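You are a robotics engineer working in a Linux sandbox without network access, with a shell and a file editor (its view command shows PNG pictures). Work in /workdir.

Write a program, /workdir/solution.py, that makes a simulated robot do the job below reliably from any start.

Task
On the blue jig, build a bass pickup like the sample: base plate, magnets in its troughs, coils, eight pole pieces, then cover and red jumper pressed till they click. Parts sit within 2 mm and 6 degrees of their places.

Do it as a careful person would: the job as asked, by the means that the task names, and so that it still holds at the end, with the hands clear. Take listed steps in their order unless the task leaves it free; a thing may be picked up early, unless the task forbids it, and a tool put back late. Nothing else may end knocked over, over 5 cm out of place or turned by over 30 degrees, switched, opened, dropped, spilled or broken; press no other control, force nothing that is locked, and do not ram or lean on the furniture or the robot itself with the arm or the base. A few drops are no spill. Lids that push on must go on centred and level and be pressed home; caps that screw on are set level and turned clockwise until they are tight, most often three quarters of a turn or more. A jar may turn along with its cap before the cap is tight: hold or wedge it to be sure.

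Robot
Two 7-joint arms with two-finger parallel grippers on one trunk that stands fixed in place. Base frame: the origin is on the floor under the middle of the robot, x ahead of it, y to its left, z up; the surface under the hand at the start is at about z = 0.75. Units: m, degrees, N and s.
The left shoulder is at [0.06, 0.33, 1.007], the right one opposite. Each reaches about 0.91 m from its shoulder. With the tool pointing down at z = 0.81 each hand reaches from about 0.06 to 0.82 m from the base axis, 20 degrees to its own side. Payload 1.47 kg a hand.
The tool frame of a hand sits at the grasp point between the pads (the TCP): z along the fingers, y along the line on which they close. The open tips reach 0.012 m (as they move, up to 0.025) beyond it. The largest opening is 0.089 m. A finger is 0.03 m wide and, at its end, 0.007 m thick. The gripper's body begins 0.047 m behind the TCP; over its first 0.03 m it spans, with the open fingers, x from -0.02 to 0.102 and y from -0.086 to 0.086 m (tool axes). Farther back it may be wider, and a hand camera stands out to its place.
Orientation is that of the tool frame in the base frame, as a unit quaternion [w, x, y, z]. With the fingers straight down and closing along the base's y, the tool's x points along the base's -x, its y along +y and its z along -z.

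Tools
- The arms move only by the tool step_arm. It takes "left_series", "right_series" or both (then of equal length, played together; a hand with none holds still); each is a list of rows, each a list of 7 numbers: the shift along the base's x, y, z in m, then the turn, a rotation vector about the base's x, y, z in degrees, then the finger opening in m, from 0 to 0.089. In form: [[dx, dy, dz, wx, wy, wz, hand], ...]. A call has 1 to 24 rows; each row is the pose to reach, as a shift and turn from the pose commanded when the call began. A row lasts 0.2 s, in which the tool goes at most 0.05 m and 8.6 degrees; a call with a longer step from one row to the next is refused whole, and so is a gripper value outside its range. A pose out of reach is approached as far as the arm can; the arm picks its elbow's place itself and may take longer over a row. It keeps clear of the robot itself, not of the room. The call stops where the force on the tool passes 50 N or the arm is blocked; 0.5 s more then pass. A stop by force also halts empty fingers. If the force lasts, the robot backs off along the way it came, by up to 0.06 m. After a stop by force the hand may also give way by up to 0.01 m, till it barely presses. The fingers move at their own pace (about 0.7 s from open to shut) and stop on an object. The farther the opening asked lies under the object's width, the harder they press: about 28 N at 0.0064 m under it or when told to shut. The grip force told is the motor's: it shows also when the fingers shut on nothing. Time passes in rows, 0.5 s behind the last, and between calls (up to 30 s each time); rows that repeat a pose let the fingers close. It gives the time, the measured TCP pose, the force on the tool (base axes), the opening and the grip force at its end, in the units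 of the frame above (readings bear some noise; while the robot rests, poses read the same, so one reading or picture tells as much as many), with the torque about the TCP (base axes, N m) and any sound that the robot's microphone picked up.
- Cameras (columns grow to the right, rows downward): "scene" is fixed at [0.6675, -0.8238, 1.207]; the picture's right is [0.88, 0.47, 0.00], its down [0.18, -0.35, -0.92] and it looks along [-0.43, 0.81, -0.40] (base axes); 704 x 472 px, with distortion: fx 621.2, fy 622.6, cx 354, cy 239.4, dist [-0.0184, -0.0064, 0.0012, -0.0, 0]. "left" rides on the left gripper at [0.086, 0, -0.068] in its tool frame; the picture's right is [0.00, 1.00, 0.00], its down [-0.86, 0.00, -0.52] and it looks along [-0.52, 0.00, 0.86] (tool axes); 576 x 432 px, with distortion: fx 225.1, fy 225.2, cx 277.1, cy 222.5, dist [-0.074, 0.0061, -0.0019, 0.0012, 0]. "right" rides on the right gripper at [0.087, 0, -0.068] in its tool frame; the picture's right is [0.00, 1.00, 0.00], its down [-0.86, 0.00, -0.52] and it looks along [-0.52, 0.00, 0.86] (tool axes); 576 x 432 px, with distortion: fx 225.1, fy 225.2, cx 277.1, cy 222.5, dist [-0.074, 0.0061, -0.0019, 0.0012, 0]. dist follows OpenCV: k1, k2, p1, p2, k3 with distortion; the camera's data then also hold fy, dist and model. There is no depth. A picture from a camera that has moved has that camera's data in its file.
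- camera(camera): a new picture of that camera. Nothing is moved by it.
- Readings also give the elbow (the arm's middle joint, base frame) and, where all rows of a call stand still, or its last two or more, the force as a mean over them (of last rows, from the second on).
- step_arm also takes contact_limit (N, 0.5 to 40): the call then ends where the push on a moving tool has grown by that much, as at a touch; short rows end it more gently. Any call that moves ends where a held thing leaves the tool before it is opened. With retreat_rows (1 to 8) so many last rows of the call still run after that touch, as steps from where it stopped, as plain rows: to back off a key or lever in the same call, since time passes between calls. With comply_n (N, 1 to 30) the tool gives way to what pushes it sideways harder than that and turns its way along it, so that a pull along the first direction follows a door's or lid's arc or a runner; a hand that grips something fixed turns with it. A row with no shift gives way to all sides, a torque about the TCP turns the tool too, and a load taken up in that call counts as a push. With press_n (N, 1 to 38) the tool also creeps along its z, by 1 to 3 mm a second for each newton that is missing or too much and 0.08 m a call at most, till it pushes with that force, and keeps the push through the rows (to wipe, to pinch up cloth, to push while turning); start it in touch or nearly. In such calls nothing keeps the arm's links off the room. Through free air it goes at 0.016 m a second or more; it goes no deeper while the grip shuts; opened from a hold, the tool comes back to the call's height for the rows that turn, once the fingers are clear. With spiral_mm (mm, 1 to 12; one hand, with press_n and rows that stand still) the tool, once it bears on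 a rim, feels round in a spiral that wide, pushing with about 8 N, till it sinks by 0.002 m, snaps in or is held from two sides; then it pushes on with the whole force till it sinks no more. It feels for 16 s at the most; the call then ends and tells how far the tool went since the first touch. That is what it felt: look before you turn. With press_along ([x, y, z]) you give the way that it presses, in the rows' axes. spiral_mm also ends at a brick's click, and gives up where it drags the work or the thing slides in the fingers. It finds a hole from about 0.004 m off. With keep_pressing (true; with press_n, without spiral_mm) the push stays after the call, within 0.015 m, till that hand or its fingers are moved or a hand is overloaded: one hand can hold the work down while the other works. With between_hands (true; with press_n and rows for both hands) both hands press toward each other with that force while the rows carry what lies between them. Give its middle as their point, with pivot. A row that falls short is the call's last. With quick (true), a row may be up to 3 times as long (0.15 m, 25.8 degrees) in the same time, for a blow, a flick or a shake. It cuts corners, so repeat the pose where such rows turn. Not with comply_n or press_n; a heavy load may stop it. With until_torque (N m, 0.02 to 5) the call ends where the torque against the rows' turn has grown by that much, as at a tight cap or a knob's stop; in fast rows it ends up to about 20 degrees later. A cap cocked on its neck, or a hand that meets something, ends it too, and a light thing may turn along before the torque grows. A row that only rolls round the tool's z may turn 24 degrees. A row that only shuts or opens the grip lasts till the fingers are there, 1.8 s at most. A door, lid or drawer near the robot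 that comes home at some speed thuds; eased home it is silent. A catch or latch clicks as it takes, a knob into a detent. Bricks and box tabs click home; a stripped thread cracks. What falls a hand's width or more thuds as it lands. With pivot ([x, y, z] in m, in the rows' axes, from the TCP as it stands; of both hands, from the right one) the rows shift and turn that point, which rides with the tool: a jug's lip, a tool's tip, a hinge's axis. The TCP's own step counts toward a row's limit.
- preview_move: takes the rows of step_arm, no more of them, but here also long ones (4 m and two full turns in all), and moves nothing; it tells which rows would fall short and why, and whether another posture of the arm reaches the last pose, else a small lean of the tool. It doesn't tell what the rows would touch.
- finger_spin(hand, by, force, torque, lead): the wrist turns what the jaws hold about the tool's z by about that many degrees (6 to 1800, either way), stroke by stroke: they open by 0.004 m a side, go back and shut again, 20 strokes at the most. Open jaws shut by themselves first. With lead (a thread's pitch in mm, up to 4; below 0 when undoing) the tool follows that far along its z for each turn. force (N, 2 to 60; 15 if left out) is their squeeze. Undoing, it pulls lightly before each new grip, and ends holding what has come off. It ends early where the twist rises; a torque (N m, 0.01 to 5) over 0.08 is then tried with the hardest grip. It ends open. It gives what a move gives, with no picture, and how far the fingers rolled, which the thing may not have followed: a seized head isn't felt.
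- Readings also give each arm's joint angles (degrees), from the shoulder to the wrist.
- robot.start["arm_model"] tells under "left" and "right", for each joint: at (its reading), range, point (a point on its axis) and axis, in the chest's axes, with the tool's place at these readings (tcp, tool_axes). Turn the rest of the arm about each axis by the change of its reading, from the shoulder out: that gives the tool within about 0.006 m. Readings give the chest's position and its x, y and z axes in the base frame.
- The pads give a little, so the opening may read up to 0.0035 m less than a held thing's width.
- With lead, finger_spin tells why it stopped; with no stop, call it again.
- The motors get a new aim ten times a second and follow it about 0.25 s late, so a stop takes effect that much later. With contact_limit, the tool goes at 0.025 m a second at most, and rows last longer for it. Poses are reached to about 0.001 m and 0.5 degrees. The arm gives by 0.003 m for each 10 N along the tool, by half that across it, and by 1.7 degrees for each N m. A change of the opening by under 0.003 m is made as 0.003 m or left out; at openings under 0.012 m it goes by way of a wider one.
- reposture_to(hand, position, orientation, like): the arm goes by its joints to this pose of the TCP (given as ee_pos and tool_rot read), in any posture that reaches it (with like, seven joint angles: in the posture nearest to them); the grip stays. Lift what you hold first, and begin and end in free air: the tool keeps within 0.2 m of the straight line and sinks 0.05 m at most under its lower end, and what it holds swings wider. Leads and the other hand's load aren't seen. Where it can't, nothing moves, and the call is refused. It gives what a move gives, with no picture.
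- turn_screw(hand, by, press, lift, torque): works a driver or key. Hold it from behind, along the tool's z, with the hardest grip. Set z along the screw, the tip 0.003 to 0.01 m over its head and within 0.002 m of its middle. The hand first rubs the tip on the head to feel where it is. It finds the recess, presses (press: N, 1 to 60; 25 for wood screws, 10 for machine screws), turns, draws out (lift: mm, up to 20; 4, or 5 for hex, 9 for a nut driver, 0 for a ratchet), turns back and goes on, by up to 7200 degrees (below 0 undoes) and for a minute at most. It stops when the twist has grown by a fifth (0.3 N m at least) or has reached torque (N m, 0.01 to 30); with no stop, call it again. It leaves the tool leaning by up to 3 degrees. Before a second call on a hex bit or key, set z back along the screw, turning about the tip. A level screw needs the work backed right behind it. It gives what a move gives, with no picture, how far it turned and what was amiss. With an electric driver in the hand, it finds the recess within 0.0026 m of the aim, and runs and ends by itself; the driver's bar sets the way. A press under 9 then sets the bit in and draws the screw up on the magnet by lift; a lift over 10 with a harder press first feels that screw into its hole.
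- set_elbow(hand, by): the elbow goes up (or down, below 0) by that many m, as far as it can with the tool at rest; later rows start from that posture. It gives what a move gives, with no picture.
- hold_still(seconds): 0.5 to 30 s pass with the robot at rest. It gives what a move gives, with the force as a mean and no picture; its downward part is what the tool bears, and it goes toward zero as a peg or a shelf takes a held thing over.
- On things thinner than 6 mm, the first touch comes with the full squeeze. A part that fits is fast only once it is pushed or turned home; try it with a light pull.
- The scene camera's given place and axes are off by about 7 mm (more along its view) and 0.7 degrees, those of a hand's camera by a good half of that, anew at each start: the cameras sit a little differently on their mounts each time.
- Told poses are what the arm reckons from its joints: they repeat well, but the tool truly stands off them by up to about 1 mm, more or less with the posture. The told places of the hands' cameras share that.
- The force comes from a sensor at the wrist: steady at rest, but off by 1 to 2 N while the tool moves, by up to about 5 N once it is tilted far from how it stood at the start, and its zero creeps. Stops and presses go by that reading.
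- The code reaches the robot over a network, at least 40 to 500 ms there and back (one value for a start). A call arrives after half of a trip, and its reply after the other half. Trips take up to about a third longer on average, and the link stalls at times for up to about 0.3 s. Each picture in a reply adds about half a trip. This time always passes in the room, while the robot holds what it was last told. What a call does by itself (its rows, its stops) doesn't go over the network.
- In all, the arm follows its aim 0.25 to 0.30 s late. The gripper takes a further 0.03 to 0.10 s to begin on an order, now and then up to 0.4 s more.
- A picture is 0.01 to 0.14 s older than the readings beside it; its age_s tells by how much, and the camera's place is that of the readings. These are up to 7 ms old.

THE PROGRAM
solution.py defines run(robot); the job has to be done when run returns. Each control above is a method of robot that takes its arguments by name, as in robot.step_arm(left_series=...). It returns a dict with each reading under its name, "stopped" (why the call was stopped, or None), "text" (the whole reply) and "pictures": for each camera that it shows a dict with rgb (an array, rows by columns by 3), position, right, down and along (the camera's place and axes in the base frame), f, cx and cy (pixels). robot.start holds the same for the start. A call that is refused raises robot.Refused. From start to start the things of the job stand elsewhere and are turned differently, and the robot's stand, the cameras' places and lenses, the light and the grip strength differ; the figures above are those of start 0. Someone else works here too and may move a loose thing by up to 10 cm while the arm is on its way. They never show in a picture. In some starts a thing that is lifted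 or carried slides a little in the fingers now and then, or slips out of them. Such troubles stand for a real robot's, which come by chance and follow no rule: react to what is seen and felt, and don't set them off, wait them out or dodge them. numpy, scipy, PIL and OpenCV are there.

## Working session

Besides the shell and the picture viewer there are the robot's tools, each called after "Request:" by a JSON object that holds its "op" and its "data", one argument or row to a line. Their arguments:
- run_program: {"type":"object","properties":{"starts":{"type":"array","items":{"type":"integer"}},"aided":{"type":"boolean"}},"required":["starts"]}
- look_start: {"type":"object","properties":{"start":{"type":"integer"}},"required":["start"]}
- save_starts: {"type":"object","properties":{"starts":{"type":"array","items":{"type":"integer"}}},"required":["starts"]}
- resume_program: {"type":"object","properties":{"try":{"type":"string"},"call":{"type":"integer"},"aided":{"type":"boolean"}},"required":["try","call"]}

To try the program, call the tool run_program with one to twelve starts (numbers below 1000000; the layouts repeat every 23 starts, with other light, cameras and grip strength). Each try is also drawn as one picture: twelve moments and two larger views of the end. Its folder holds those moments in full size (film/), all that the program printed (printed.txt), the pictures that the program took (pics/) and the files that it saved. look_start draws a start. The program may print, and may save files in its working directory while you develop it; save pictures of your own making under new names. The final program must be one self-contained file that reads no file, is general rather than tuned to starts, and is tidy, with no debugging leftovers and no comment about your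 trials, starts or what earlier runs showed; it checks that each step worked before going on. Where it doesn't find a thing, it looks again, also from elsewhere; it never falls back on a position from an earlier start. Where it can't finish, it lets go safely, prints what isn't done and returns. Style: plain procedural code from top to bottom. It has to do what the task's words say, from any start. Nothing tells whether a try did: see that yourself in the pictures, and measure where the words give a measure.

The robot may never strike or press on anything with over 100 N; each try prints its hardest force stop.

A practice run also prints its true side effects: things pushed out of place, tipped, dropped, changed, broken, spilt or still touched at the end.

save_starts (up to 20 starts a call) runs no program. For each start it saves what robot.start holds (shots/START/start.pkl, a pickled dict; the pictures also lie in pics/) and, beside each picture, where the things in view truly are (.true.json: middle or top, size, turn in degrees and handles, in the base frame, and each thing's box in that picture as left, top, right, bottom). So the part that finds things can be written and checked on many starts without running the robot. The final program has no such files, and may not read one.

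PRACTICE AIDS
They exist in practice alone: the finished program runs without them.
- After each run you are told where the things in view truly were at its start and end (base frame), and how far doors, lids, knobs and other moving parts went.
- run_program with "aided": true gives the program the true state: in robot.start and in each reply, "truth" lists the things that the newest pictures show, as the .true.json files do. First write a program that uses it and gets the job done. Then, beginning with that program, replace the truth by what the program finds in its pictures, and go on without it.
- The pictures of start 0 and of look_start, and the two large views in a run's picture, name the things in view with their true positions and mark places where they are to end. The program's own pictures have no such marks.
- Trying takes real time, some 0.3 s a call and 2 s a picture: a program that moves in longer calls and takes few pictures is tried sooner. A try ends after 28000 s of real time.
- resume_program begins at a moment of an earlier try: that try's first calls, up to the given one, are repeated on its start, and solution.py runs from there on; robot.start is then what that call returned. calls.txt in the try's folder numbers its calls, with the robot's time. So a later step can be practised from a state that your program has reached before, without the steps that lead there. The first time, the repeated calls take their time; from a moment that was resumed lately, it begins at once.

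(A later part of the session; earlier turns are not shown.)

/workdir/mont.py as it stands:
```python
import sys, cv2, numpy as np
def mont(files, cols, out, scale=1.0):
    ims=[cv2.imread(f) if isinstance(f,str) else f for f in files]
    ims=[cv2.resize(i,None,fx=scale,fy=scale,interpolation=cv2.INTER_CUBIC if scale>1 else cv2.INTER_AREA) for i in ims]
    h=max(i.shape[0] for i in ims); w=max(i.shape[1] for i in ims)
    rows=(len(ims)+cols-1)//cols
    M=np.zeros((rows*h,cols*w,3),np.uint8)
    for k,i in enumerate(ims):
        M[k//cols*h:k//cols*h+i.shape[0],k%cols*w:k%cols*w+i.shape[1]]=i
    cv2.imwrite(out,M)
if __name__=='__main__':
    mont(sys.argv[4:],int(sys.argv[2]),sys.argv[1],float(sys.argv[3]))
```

View /workdir/v/a.png

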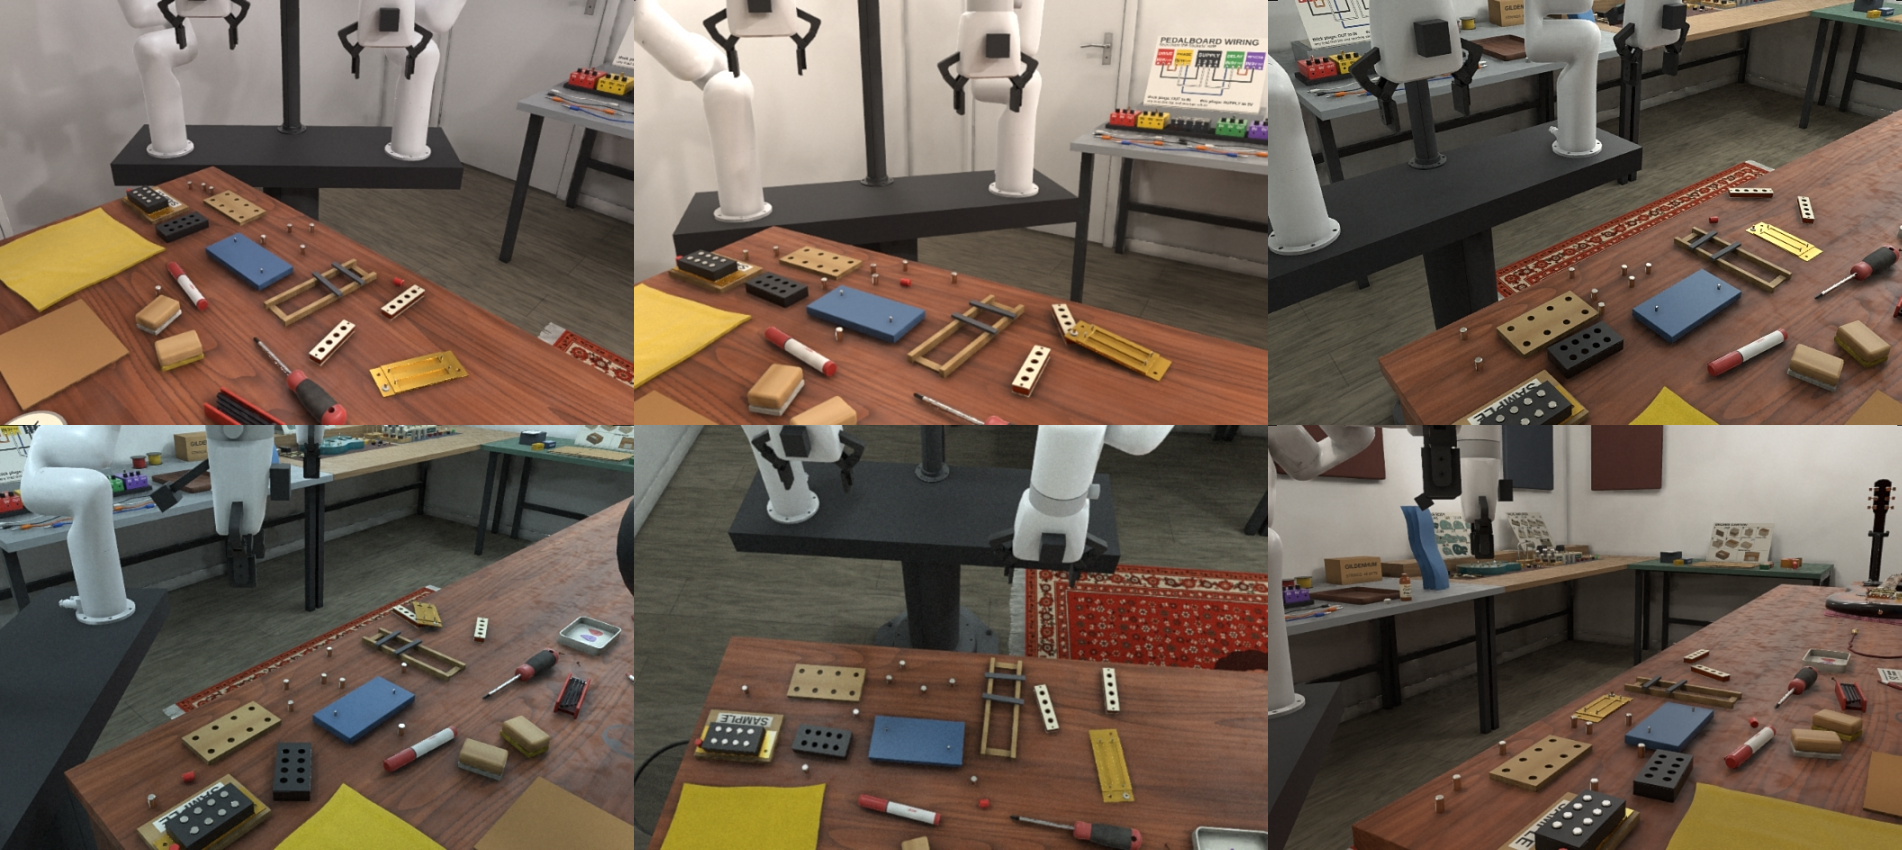

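View /workdir/v/b.png

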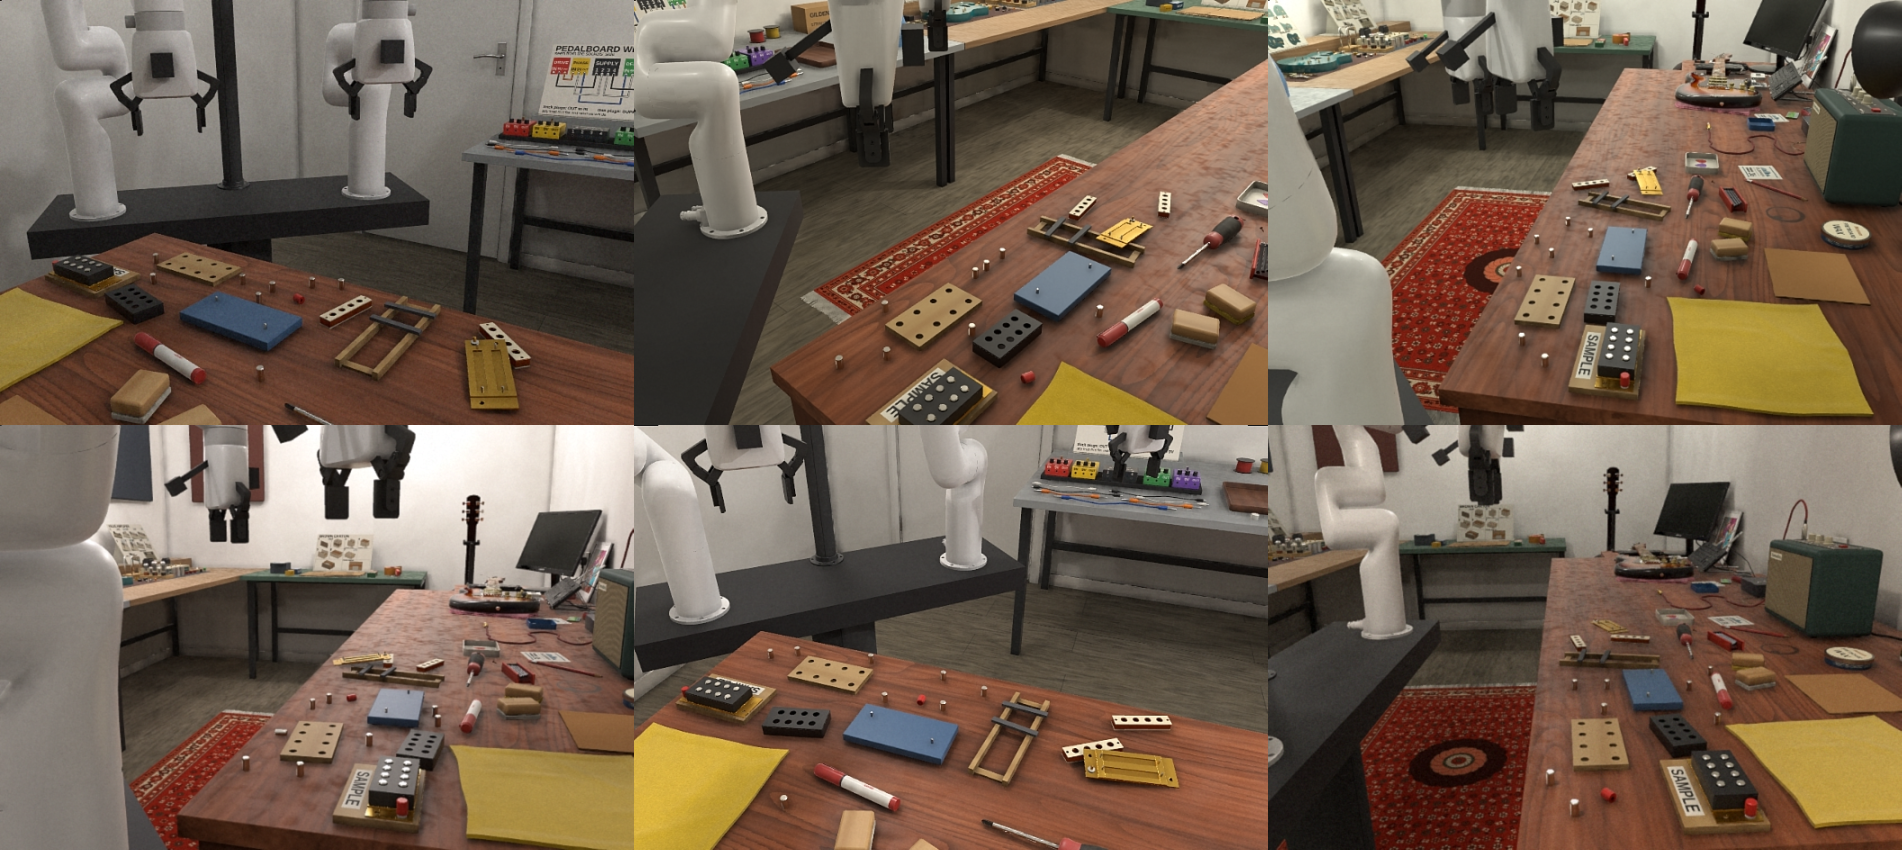

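```bash
cd /workdir; python3 mont.py v/a.png 2 1.4 runs/003_start5/pics/000_{scene,right,left}.png; ls runs/003_start5/pics; python3 - <<'E'
import pickle,json
for s in range(23):
    d=pickle.load(open(f'shots/{s}/start.pkl','rb'))
    print(s,d['left_ee_pos'],d['right_ee_pos'],d['left_joint angles'],d['right_joint angles'],d['pictures']['scene']['position'],d['pictures']['left']['f'],d['pictures']['right']['f'],d['chest position'], d['arm_model']['left']['point'][0])
E
```

```text
000_left.json
000_left.png
000_right.json
000_right.png
000_scene.json
000_scene.png
0 [0.5515, 0.2228, 0.9926] [0.4256, -0.1815, 1.0592] [120.0, -31.2, -92.4, 104.5, -32.2, 76.3, -144.3] [83.0, -27.7, -48.6, 117.8, -20.7, 81.9, -139.0] [ 0.6675 -0.8238  1.207 ] 225.1 225.1 [-0.0, -0.0001, 1.0069] [0.06, 0.33, 0.0]
1 [0.425, 0.1839, 1.0336] [0.3634, -0.146, 1.0993] [72.6, -23.8, -42.7, 122.4, -16.4, 76.1, -143.5] [61.2, -26.1, -22.7, 118.0, -9.8, 86.4, -138.8] [ 0.1116 -0.7218  1.2079] 225.1 225.1 [0.0, -0.0001, 1.007] [0.06, 0.33, 0.0]
2 [0.4367, 0.4694, 0.9951] [0.3882, 0.0521, 1.0622] [-71.6, -20.8, 45.4, 126.5, 15.8, 69.1, 146.3] [45.0, 4.8, 4.6, 95.6, -0.4, 79.6, -130.4] [ 0.6008 -0.5342  1.1069] 225.1 225.1 [-0.0002, -0.0, 1.0069] [0.06, 0.33, 0.0]
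3 [0.4237, 0.1864, 1.037] [0.4354, -0.1568, 0.9943] [72.5, -24.4, -42.5, 122.3, -16.6, 76.8, -143.4] [66.8, -15.3, -38.4, 124.7, -10.2, 67.7, -146.7] [1.3595 0.2097 1.2153] 225.1 225.1 [0.0001, 0.0, 1.0071] [0.06, 0.33, 0.0]
4 [0.3662, 0.2829, 1.0996] [0.3878, -0.0536, 1.0712] [64.0, -43.5, -34.8, 123.1, -23.3, 94.4, -144.6] [37.9, -9.8, 2.1, 110.4, 0.3, 79.4, -140.1] [ 0.4438 -0.6603  1.2614] 225.1 225.1 [0.0001, -0.0002, 1.007] [0.06, 0.33, 0.0]
5 [0.2699, 0.6713, 1.0551] [0.5098, -0.0992, 0.9916] [-98.4, -18.9, 34.1, 118.0, 10.7, 78.1, 112.0] [1.7, 6.6, 26.8, 105.7, -3.3, 68.3, -150.7] [1.3394 0.1656 1.106 ] 225.1 225.1 [-0.0, -0.0, 1.0068] [0.06, 0.33, 0.0]
6 [0.4649, 0.2563, 1.0304] [0.4266, -0.179, 0.9997] [74.1, -24.5, -53.9, 119.4, -20.1, 76.5, -152.3] [82.0, -25.9, -51.3, 126.3, -21.1, 71.9, -139.4] [ 0.4289 -0.7823  1.2242] 225.1 225.1 [-0.0, 0.0001, 1.007] [0.06, 0.33, 0.0]
7 [0.4155, 0.2035, 1.0546] [0.3685, -0.1326, 1.0955] [71.4, -28.1, -41.2, 121.6, -18.4, 80.7, -143.2] [58.2, -23.1, -20.1, 116.9, -7.8, 85.1, -139.7] [1.3943 0.086  1.3084] 225.1 225.1 [-0.0001, -0.0001, 1.0069] [0.06, 0.33, 0.0]
8 [0.4449, 0.1277, 1.0252] [0.4055, -0.2224, 1.0935] [46.8, -8.8, -17.8, 116.4, -2.9, 72.0, -149.9] [89.7, -42.1, -48.2, 116.1, -30.0, 94.2, -132.5] [ 1.3502 -0.1699  1.1739] 225.1 225.1 [0.0, -0.0001, 1.0069] [0.06, 0.33, 0.0]
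9 [0.4103, 0.2132, 1.0289] [0.4152, -0.2057, 1.053] [37.8, -22.2, -16.4, 127.7, -6.4, 73.8, -155.7] [80.0, -32.7, -46.8, 121.7, -23.4, 82.6, -138.6] [ 1.0597 -0.477   1.2856] 225.1 225.1 [-0.0, -0.0001, 1.0069] [0.06, 0.33, 0.0]
10 [0.5213, 0.3501, 1.0571] [0.4501, -0.1083, 1.0301] [97.8, -43.5, -72.1, 103.1, -41.0, 92.5, -150.3] [30.8, -5.9, -1.1, 113.1, -0.2, 72.7, -150.2] [ 0.5339 -0.737   1.267 ] 225.1 225.1 [0.0001, -0.0, 1.007] [0.06, 0.33, 0.0]
11 [0.4769, 0.2409, 0.9987] [0.371, -0.1254, 1.073] [90.0, -29.1, -66.3, 120.5, -27.7, 74.0, -145.0] [61.6, -22.8, -22.8, 120.0, -8.8, 81.3, -138.2] [1.0379 0.1468 1.5918] 225.1 225.1 [0.0002, 0.0001, 1.0072] [0.06, 0.33, 0.0]
12 [0.4406, 0.3021, 1.0059] [0.3708, -0.127, 1.0939] [83.6, -47.7, -59.1, 126.1, -39.7, 84.8, -140.5] [58.3, -22.1, -19.9, 116.5, -7.4, 84.5, -139.5] [ 0.3654 -0.6727  1.0597] 225.1 225.1 [0.0001, 0.0, 1.007] [0.06, 0.33, 0.0]
13 [0.4731, 0.2324, 1.011] [0.4453, -0.1259, 0.9984] [46.5, -11.8, -30.6, 120.4, -6.4, 69.9, -161.4] [41.9, -7.6, -13.3, 119.9, -1.8, 67.6, -150.5] [ 1.4075 -0.0871  1.1444] 225.1 225.1 [0.0003, -0.0, 1.0068] [0.06, 0.33, 0.0]
14 [0.4661, 0.34, 1.0839] [0.3869, -0.0601, 1.0591] [88.4, -46.6, -59.1, 109.2, -38.9, 97.3, -146.3] [35.0, -10.8, 4.1, 113.3, 0.8, 77.5, -141.1] [ 0.44   -0.6413  1.2824] 225.1 225.1 [-0.0001, -0.0001, 1.007] [0.06, 0.33, 0.0]
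15 [0.4296, 0.1716, 1.0223] [0.3732, -0.1189, 1.0749] [51.9, -16.5, -25.4, 123.0, -7.4, 72.0, -150.2] [56.1, -20.9, -18.1, 118.9, -6.4, 81.0, -139.9] [ 0.0202 -0.7581  1.2584] 225.1 225.1 [0.0001, -0.0, 1.007] [0.06, 0.33, 0.0]
16 [0.4181, 0.1993, 1.0423] [0.4135, -0.209, 1.0779] [71.7, -27.1, -42.0, 123.0, -18.1, 78.5, -143.1] [90.3, -39.3, -50.3, 117.2, -29.2, 90.4, -132.8] [ 0.023  -0.7522  1.0651] 225.1 225.1 [0.0, 0.0, 1.007] [0.06, 0.33, 0.0]
17 [0.3533, 0.6033, 1.0164] [0.4147, -0.2056, 1.0763] [-37.1, -14.9, -5.2, 124.3, -1.4, 70.5, 138.2] [90.9, -38.9, -50.8, 117.1, -29.1, 90.0, -132.8] [ 1.2535 -0.288   1.3155] 225.1 225.1 [-0.0, 0.0001, 1.007] [0.06, 0.33, 0.0]
18 [0.3679, 0.1338, 1.0763] [0.4121, -0.2109, 1.0891] [61.2, -24.3, -22.8, 120.5, -9.3, 82.2, -138.5] [79.3, -32.6, -44.4, 116.3, -22.3, 88.3, -139.6] [ 0.5106 -0.9568  1.0773] 225.1 225.1 [-0.0, -0.0, 1.007] [0.06, 0.33, 0.0]
19 [0.4217, 0.1903, 1.0818] [0.4179, -0.1999, 1.0463] [72.6, -24.9, -40.8, 115.5, -16.0, 84.1, -143.9] [65.5, -25.0, -37.3, 122.6, -15.2, 78.3, -145.9] [1.2873 0.5753 1.1248] 225.1 225.1 [-0.0001, 0.0, 1.0069] [0.06, 0.33, 0.0]
20 [0.4835, 0.0829, 1.0835] [0.3824, -0.2606, 1.0993] [22.1, 2.4, 8.4, 95.0, -0.4, 82.6, -149.4] [74.6, -42.8, -40.1, 120.2, -26.2, 94.6, -139.3] [ 0.7373 -0.8192  1.0751] 225.1 225.1 [0.0, -0.0001, 1.0072] [0.06, 0.33, 0.0]
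21 [0.423, 0.1881, 1.0809] [0.435, -0.1579, 1.0198] [38.4, -17.9, -14.3, 115.9, -4.4, 81.5, -154.5] [83.1, -21.4, -50.8, 121.0, -17.0, 73.5, -140.7] [ 0.7792 -0.8678  1.1408] 225.1 225.1 [0.0001, 0.0, 1.0068] [0.06, 0.33, 0.0]
22 [0.4657, 0.2598, 1.0109] [0.4359, -0.156, 1.0135] [92.2, -40.2, -64.3, 120.4, -36.0, 81.7, -139.5] [66.4, -15.6, -37.4, 121.9, -10.0, 70.9, -146.6] [1.506  0.0817 1.058 ] 225.1 225.1 [-0.0001, 0.0, 1.0069] [0.06, 0.33, 0.0]
```

View /workdir/v/a.png

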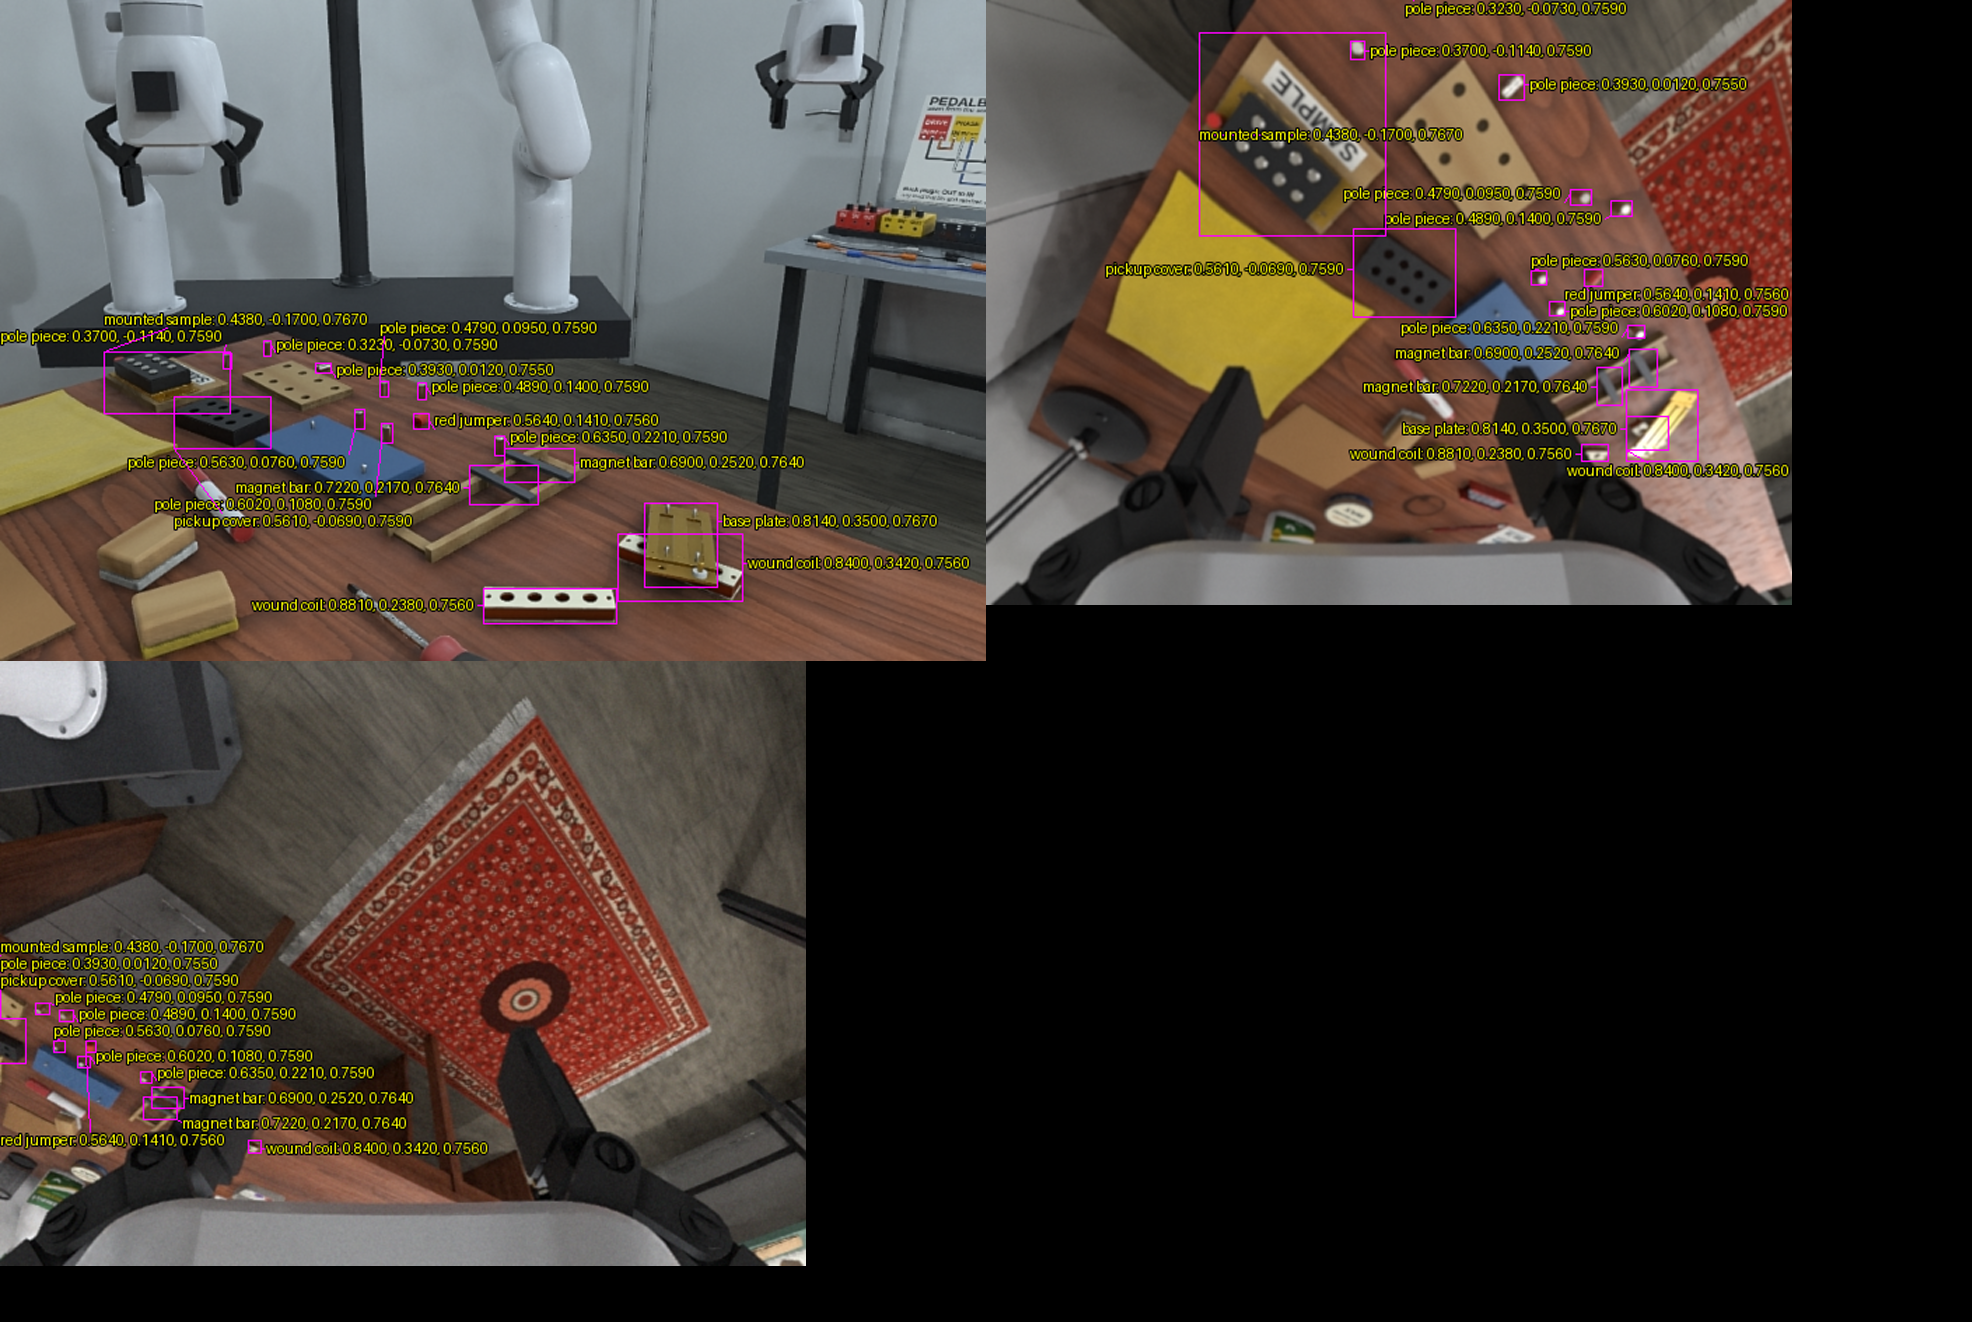

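```bash
cd /workdir; cat > lib0.py <<'E'
import numpy as np, cv2, pickle, time
from scipy.spatial.transform import Rotation as Rot
ST={}
def quat(q): return Rot.from_quat([q[1],q[2],q[3],q[0]]).as_matrix()
def toq(R):
    x,y,z,w=Rot.from_matrix(R).as_quat(); return [w,x,y,z]
DOWN=np.diag([-1.,1,-1])
def tool(yaw,tilt=0):
    return Rot.from_euler('z',yaw,degrees=True).as_matrix()@DOWN@Rot.from_euler('y',tilt,degrees=True).as_matrix()
def note(r):
    ST['r']=r; return r
def pose(h):
    r=ST['r']; return np.array(r[h+'_ee_pos']),quat(r[h+'_tool_rot'])
def move(robot,h,p,R,gap,step=0.04,ang=8.0,hold=0,**kw):
    for it in range(5):
        p0,R0=pose(h)
        d=np.array(p)-p0; w=Rot.from_matrix(R@R0.T).as_rotvec(degrees=True)
        n=max(1,int(np.ceil(max(np.linalg.norm(d)/step,np.linalg.norm(w)/ang))))
        m=min(n,24-hold)
        rows=[[*(d*k/n),*(w*k/n),gap] for k in range(1,m+1)]
        rows+= [rows[-1]]*hold
        r=note(robot.step_arm(**{h+'_series':[[float(x) for x in q] for q in rows]},**kw))
        if m==n or r['stopped']: break
    return r
SH=[]
def shot(robot,h,tag=''):
    r=robot.camera(camera=h)
    pic=r['pictures'][h]
    d=dict(tag=tag,hand=h,pic=pic,pos=ST['r'].get(h+'_ee_pos'),rot=ST['r'].get(h+'_tool_rot'),gap=ST['r'].get(h+'_finger_gap'),truth=r.get('truth'))
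    SH.append(d); return r
def save(): pickle.dump(SH,open('shots.pkl','wb'))
E
cat lib0.py > solution.py; cat >> solution.py <<'E'
def run(robot):
    note(robot.start)
    print(robot.start.keys()); print([ (t['name'],t['centre']) for t in robot.start['truth']] if isinstance(robot.start['truth'],list) else robot.start['truth'])
    def look(h,xy,z,yaw,tag,back=0.04,tilt=0,gap=0.089):
        R=tool(yaw,tilt); p=np.array([xy[0],xy[1],z])-back*tool(yaw)[:,0]
        r=move(robot,h,p,R,gap)
        print(tag,np.round(p,4),r[h+'_ee_pos'],r[h+'_tool_rot'],r[h+'_joint angles'],r['time'],r['stopped'],list(r.get('pictures',{}).keys()))
        q=shot(robot,h,tag); return r,q
    r,q=look('right',(0.46,-0.33),0.90,0,'sample_hi')
    print(r['text']); print(q['text']); print(q.keys())
    look('right',(0.46,-0.34),0.805,0,'sample')
    look('right',(0.46,-0.38),0.805,90,'sample90',back=0.0)
    look('right',(0.46,-0.204),0.805,0,'cover')
    look('right',(0.46,-0.04),0.80,0,'jig')
    look('right',(0.312,0.076),0.79,0,'jumper',back=0.02)
    look('right',(0.312,0.076),0.79,75,'jumper75',back=0.0)
    look('right',(0.40,-0.2),0.95,0,'away',back=0.0)
    look('left',(0.40,0.135),0.795,0,'magnets')
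    look('left',(0.425,0.241),0.79,0,'coil')
    look('left',(0.387,0.413),0.79,0,'plate')
    look('left',(0.387,0.413),0.79,-90,'plate90',back=0.02)
    look('left',(0.387,0.413),0.79,-90,'plate90',back=-0.04)
    look('left',(0.312,0.076),0.79,-105,'jumper-105',back=0.0)
    save()
E
```

```text
(no output)
```

Request:
{"op": "run_program", "data": {
  "starts": [0],
  "aided": true
}}

```text
start 0: the program ran to its end; ended at 39 s after 28 calls; force stops 0; side effects: none; picture: runs/004_start0/film.png
truly, at the start (base frame, m): base plate middle [0.387, 0.413, 0.756], turned 81.0 degrees; magnet bar middle [0.432, 0.135, 0.764], turned -92.0 degrees; wound coil middle [0.527, 0.298, 0.756], turned -78.0 degrees; magnet bar middle [0.384, 0.134, 0.764], turned -87.0 degrees; wound coil middle [0.425, 0.241, 0.756], turned -176.0 degrees; pole piece middle [0.305, -0.096, 0.759], turned 104.0 degrees; pole piece middle [0.361, -0.374, 0.759], turned -117.0 degrees; pole piece middle [0.391, 0.06, 0.759], turned -154.0 degrees; pole piece middle [0.652, -0.154, 0.759], turned -129.0 degrees; pole piece middle [0.39, -0.129, 0.759], turned 106.0 degrees; pole piece middle [0.539, -0.091, 0.759], turned 91.0 degrees; pole piece middle [0.356, 0.063, 0.759], turned -21.0 degrees; pole piece middle [0.543, -0.037, 0.759], turned 125.0 degrees; pickup cover middle [0.46, -0.204, 0.759], turned -112.0 degrees; red jumper middle [0.312, 0.076, 0.756], turned 75.0 degrees; cross screwdriver middle [0.595, 0.22, 0.765], turned -97.0 degrees
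truly, at the end (base frame, m): base plate middle [0.387, 0.413, 0.756], turned 81.0 degrees; magnet bar middle [0.432, 0.135, 0.764], turned -92.0 degrees; wound coil middle [0.527, 0.298, 0.756], turned -78.0 degrees; magnet bar middle [0.384, 0.134, 0.764], turned -87.0 degrees; wound coil middle [0.425, 0.241, 0.756], turned -176.0 degrees; pole piece middle [0.305, -0.096, 0.759], turned 104.0 degrees; pole piece middle [0.361, -0.374, 0.759], turned -117.0 degrees; pole piece middle [0.391, 0.06, 0.759], turned -154.0 degrees; pole piece middle [0.652, -0.154, 0.759], turned -129.0 degrees; pole piece middle [0.39, -0.129, 0.759], turned 106.0 degrees; pole piece middle [0.539, -0.091, 0.759], turned 91.0 degrees; pole piece middle [0.356, 0.063, 0.759], turned -21.0 degrees; pole piece middle [0.543, -0.037, 0.759], turned 125.0 degrees; pickup cover middle [0.46, -0.204, 0.759], turned -112.0 degrees; red jumper middle [0.312, 0.076, 0.756], turned 75.0 degrees; pole rack middle [0.36, -0.23, 0.754], turned -90.0 degrees
92.4, 104.6, -32.2, 76.2, -144.3]
left_elbow: [0.1819, 0.4369, 1.256]
right_ee_pos: [0.4999, -0.3292, 0.9001]
right_tool_rot: [-0.002, 0.0, 1.0, 0.001]
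right_force: [0.0, 0.4, 0.1]
right_wrist_torque: [-0.03, -0.01, 0.0]
right_finger_gap: 0.0888
right_grip_force: 0.1
right_joint angles: [91.2, -23.2, -86.4, 128.1, -27.9, 56.9, -158.8]
right_elbow: [0.1152, -0.4419, 1.2782]
right joints allow a turn about the tool's z of: [350.0, -40.0]
chest position: [0.0001, 0.0, 1.0069]
chest axes: [[1.0, -0.0001, -0.0001], [0.0001, 1.0, -0.0001], [0.0001, 0.0001, 1.0]]
taken
dict_keys(['stopped', 'text', 'taken', 'truth', 'pictures'])
sample [ 0.5   -0.34   0.805] [0.4998, -0.3404, 0.8044] [0.001, 0.001, 1.0, -0.002] [110.0, -28.3, -110.9, 132.4, -39.9, 44.1, -152.5] 4.4 None []
sample90 [ 0.46  -0.38   0.805] [0.4806, -0.3618, 0.8042] [0.002, -0.367, 0.93, 0.003] [97.7, -102.3, -78.5, 131.3, -91.7, 106.4, -175.6] 7.5 None []
cover [ 0.5   -0.204  0.805] [0.5004, -0.203, 0.8059] [-0.002, 0.003, 1.0, -0.001] [122.9, -95.6, -80.5, 123.5, -89.4, 101.1, -113.7] 10.4 None []
jig [ 0.5  -0.04  0.8 ] [0.4996, -0.0401, 0.7995] [-0.003, 0.0, 1.0, -0.004] [150.5, -93.5, -82.1, 108.1, -90.7, 99.1, -101.7] 13.1 None []
jumper [0.332 0.076 0.79 ] [0.3321, 0.0764, 0.7895] [0.003, -0.002, 1.0, 0.0] [166.8, -93.8, -83.7, 117.6, -90.8, 97.4, -76.2] 15.9 None []
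jumper75 [0.312 0.076 0.79 ] [0.3116, 0.0758, 0.7904] [-0.001, -0.609, 0.793, 0.003] [166.9, -93.9, -83.6, 119.9, -90.0, 97.3, -148.5] 19.6 None []
away [ 0.4  -0.2   0.95] [0.4001, -0.2002, 0.9506] [-0.001, -0.002, 1.0, -0.001] [121.4, -89.5, -58.2, 131.7, -67.2, 112.9, -102.3] 23.3 None []
magnets [0.44  0.135 0.795] [0.4401, 0.1351, 0.7946] [0.0, -0.001, 1.0, 0.0] [134.5, -32.3, -107.7, 134.5, -46.1, 44.9, -119.7] 26.4 None []
coil [0.465 0.241 0.79 ] [0.4645, 0.2406, 0.7907] [0.001, 0.001, 1.0, -0.002] [116.9, -32.1, -105.9, 137.2, -47.3, 43.7, -133.7] 28.6 None []
plate [0.427 0.413 0.79 ] [0.427, 0.4136, 0.7898] [0.001, 0.001, 1.0, 0.002] [80.5, -32.2, -96.9, 144.6, -50.7, 43.3, -156.2] 31.2 None []
plate90 [0.387 0.393 0.79 ] [0.4105, 0.4049, 0.7895] [0.0, 0.323, 0.946, 0.0] [77.9, -91.4, -84.4, 144.2, -86.2, 94.4, -175.6] 34.1 None []
plate90 [0.387 0.453 0.79 ] [0.4103, 0.4059, 0.7889] [-0.002, 0.323, 0.946, 0.003] [78.4, -95.4, -83.6, 144.2, -88.2, 98.4, -175.4] 35.9 None []
jumper-105 [0.312 0.076 0.79 ] [0.4038, 0.3877, 0.7881] [-0.005, 0.344, 0.939, 0.0] [79.2, -90.2, -84.7, 145.7, -85.4, 93.7, -175.3] 37.8 None []
```

```bash
cd /workdir; ls runs/004_start0 runs/004_start0/pics | head -60; head -c 1500 runs/004_start0/calls.txt; cat > show.py <<'E'
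import sys,pickle,cv2,numpy as np
from mont import mont
S=pickle.load(open(sys.argv[1]+'/shots.pkl','rb'))
idx=[int(x) for x in sys.argv[4:]]
ims=[]
for i in idx:
    im=np.ascontiguousarray(S[i]['pic']['rgb'][:,:,::-1]); cv2.putText(im,f"{i} {S[i]['tag']}",(5,15),0,0.45,(0,255,255),1); ims.append(im)
mont(ims,int(sys.argv[2]),'v/a.png',float(sys.argv[3]))
E
python3 show.py runs/004_start0 2 1.6 1 2 3 4
```

```text
runs/004_start0:
calls.txt
film
film.png
pics
printed.txt
shots.pkl
solution.py

runs/004_start0/pics:
000_left.json
000_left.png
000_right.json
000_right.png
000_scene.json
000_scene.png
002_right.json
002_right.png
004_right.json
004_right.png
007_right.json
007_right.png
009_right.json
009_right.png
012_right.json
012_right.png
014_right.json
014_right.png
017_right.json
017_right.png
019_right.json
019_right.png
022_left.json
022_left.png
024_left.json
024_left.png
026_left.json
026_left.png
029_left.json
029_left.png
031_left.json
031_left.png
034_left.json
034_left.png
1 2.0 s step_arm
2 2.5 s camera
3 4.4 s step_arm
4 4.8 s camera
5 7.5 s step_arm
6 8.0 s camera
7 10.4 s step_arm
8 10.8 s camera
9 13.1 s step_arm
10 13.5 s camera
11 15.9 s step_arm
12 16.4 s camera
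13 19.6 s step_arm
14 20.1 s camera
15 23.3 s step_arm
16 23.8 s camera
17 26.4 s step_arm
18 26.8 s camera
19 28.6 s step_arm
20 29.0 s camera
21 31.2 s step_arm
22 31.6 s camera
23 34.1 s step_arm
24 34.5 s camera
25 35.9 s step_arm
26 36.3 s camera
27 37.8 s step_arm
28 38.2 s camera
```

View /workdir/v/a.png

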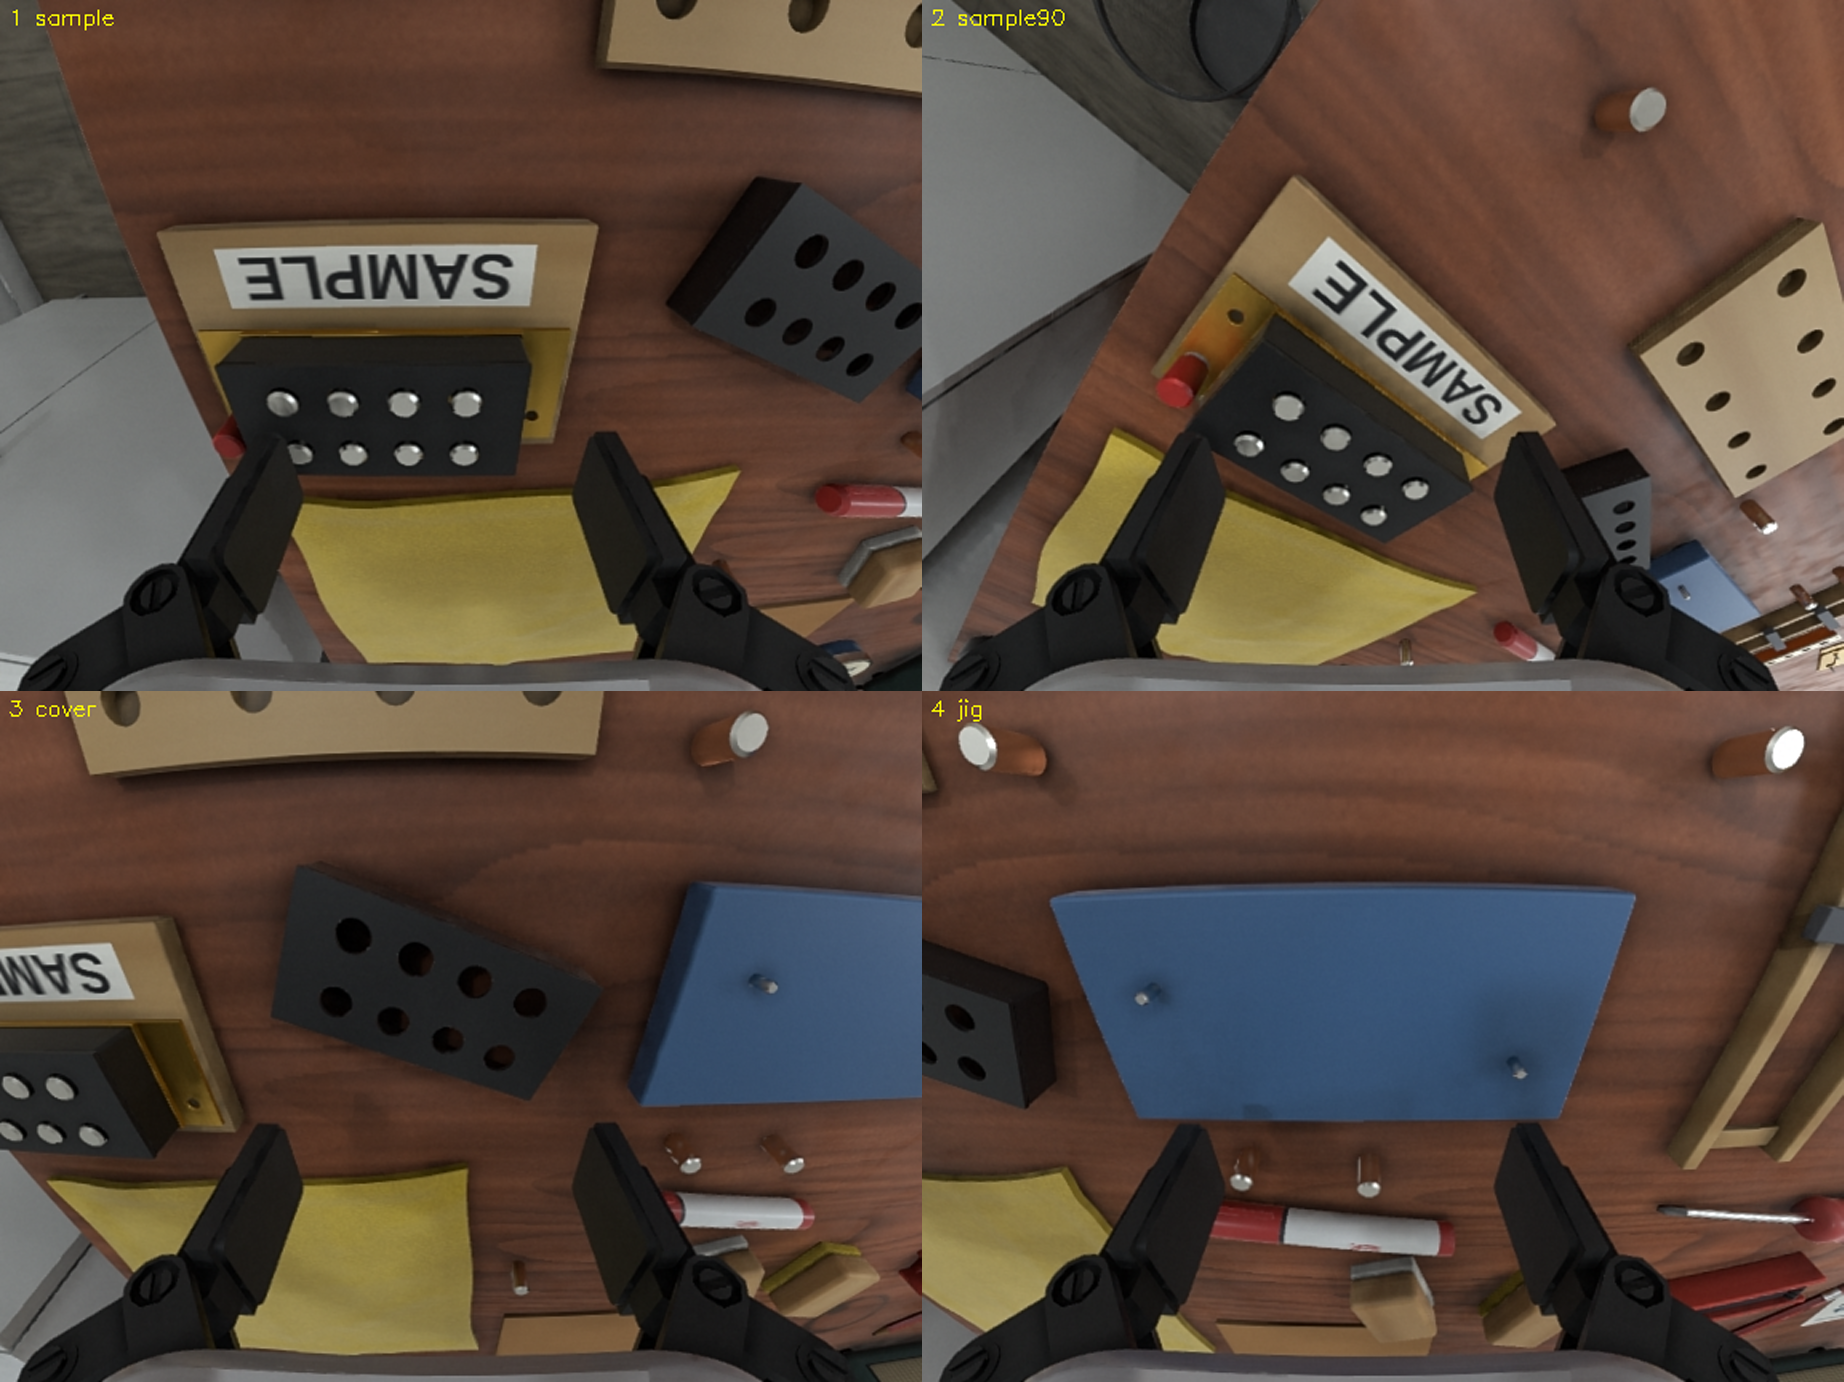

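```bash
cd /workdir; python3 show.py runs/004_start0 2 1.6 5 6 8 9 10 11
```

```text
(no output)
```

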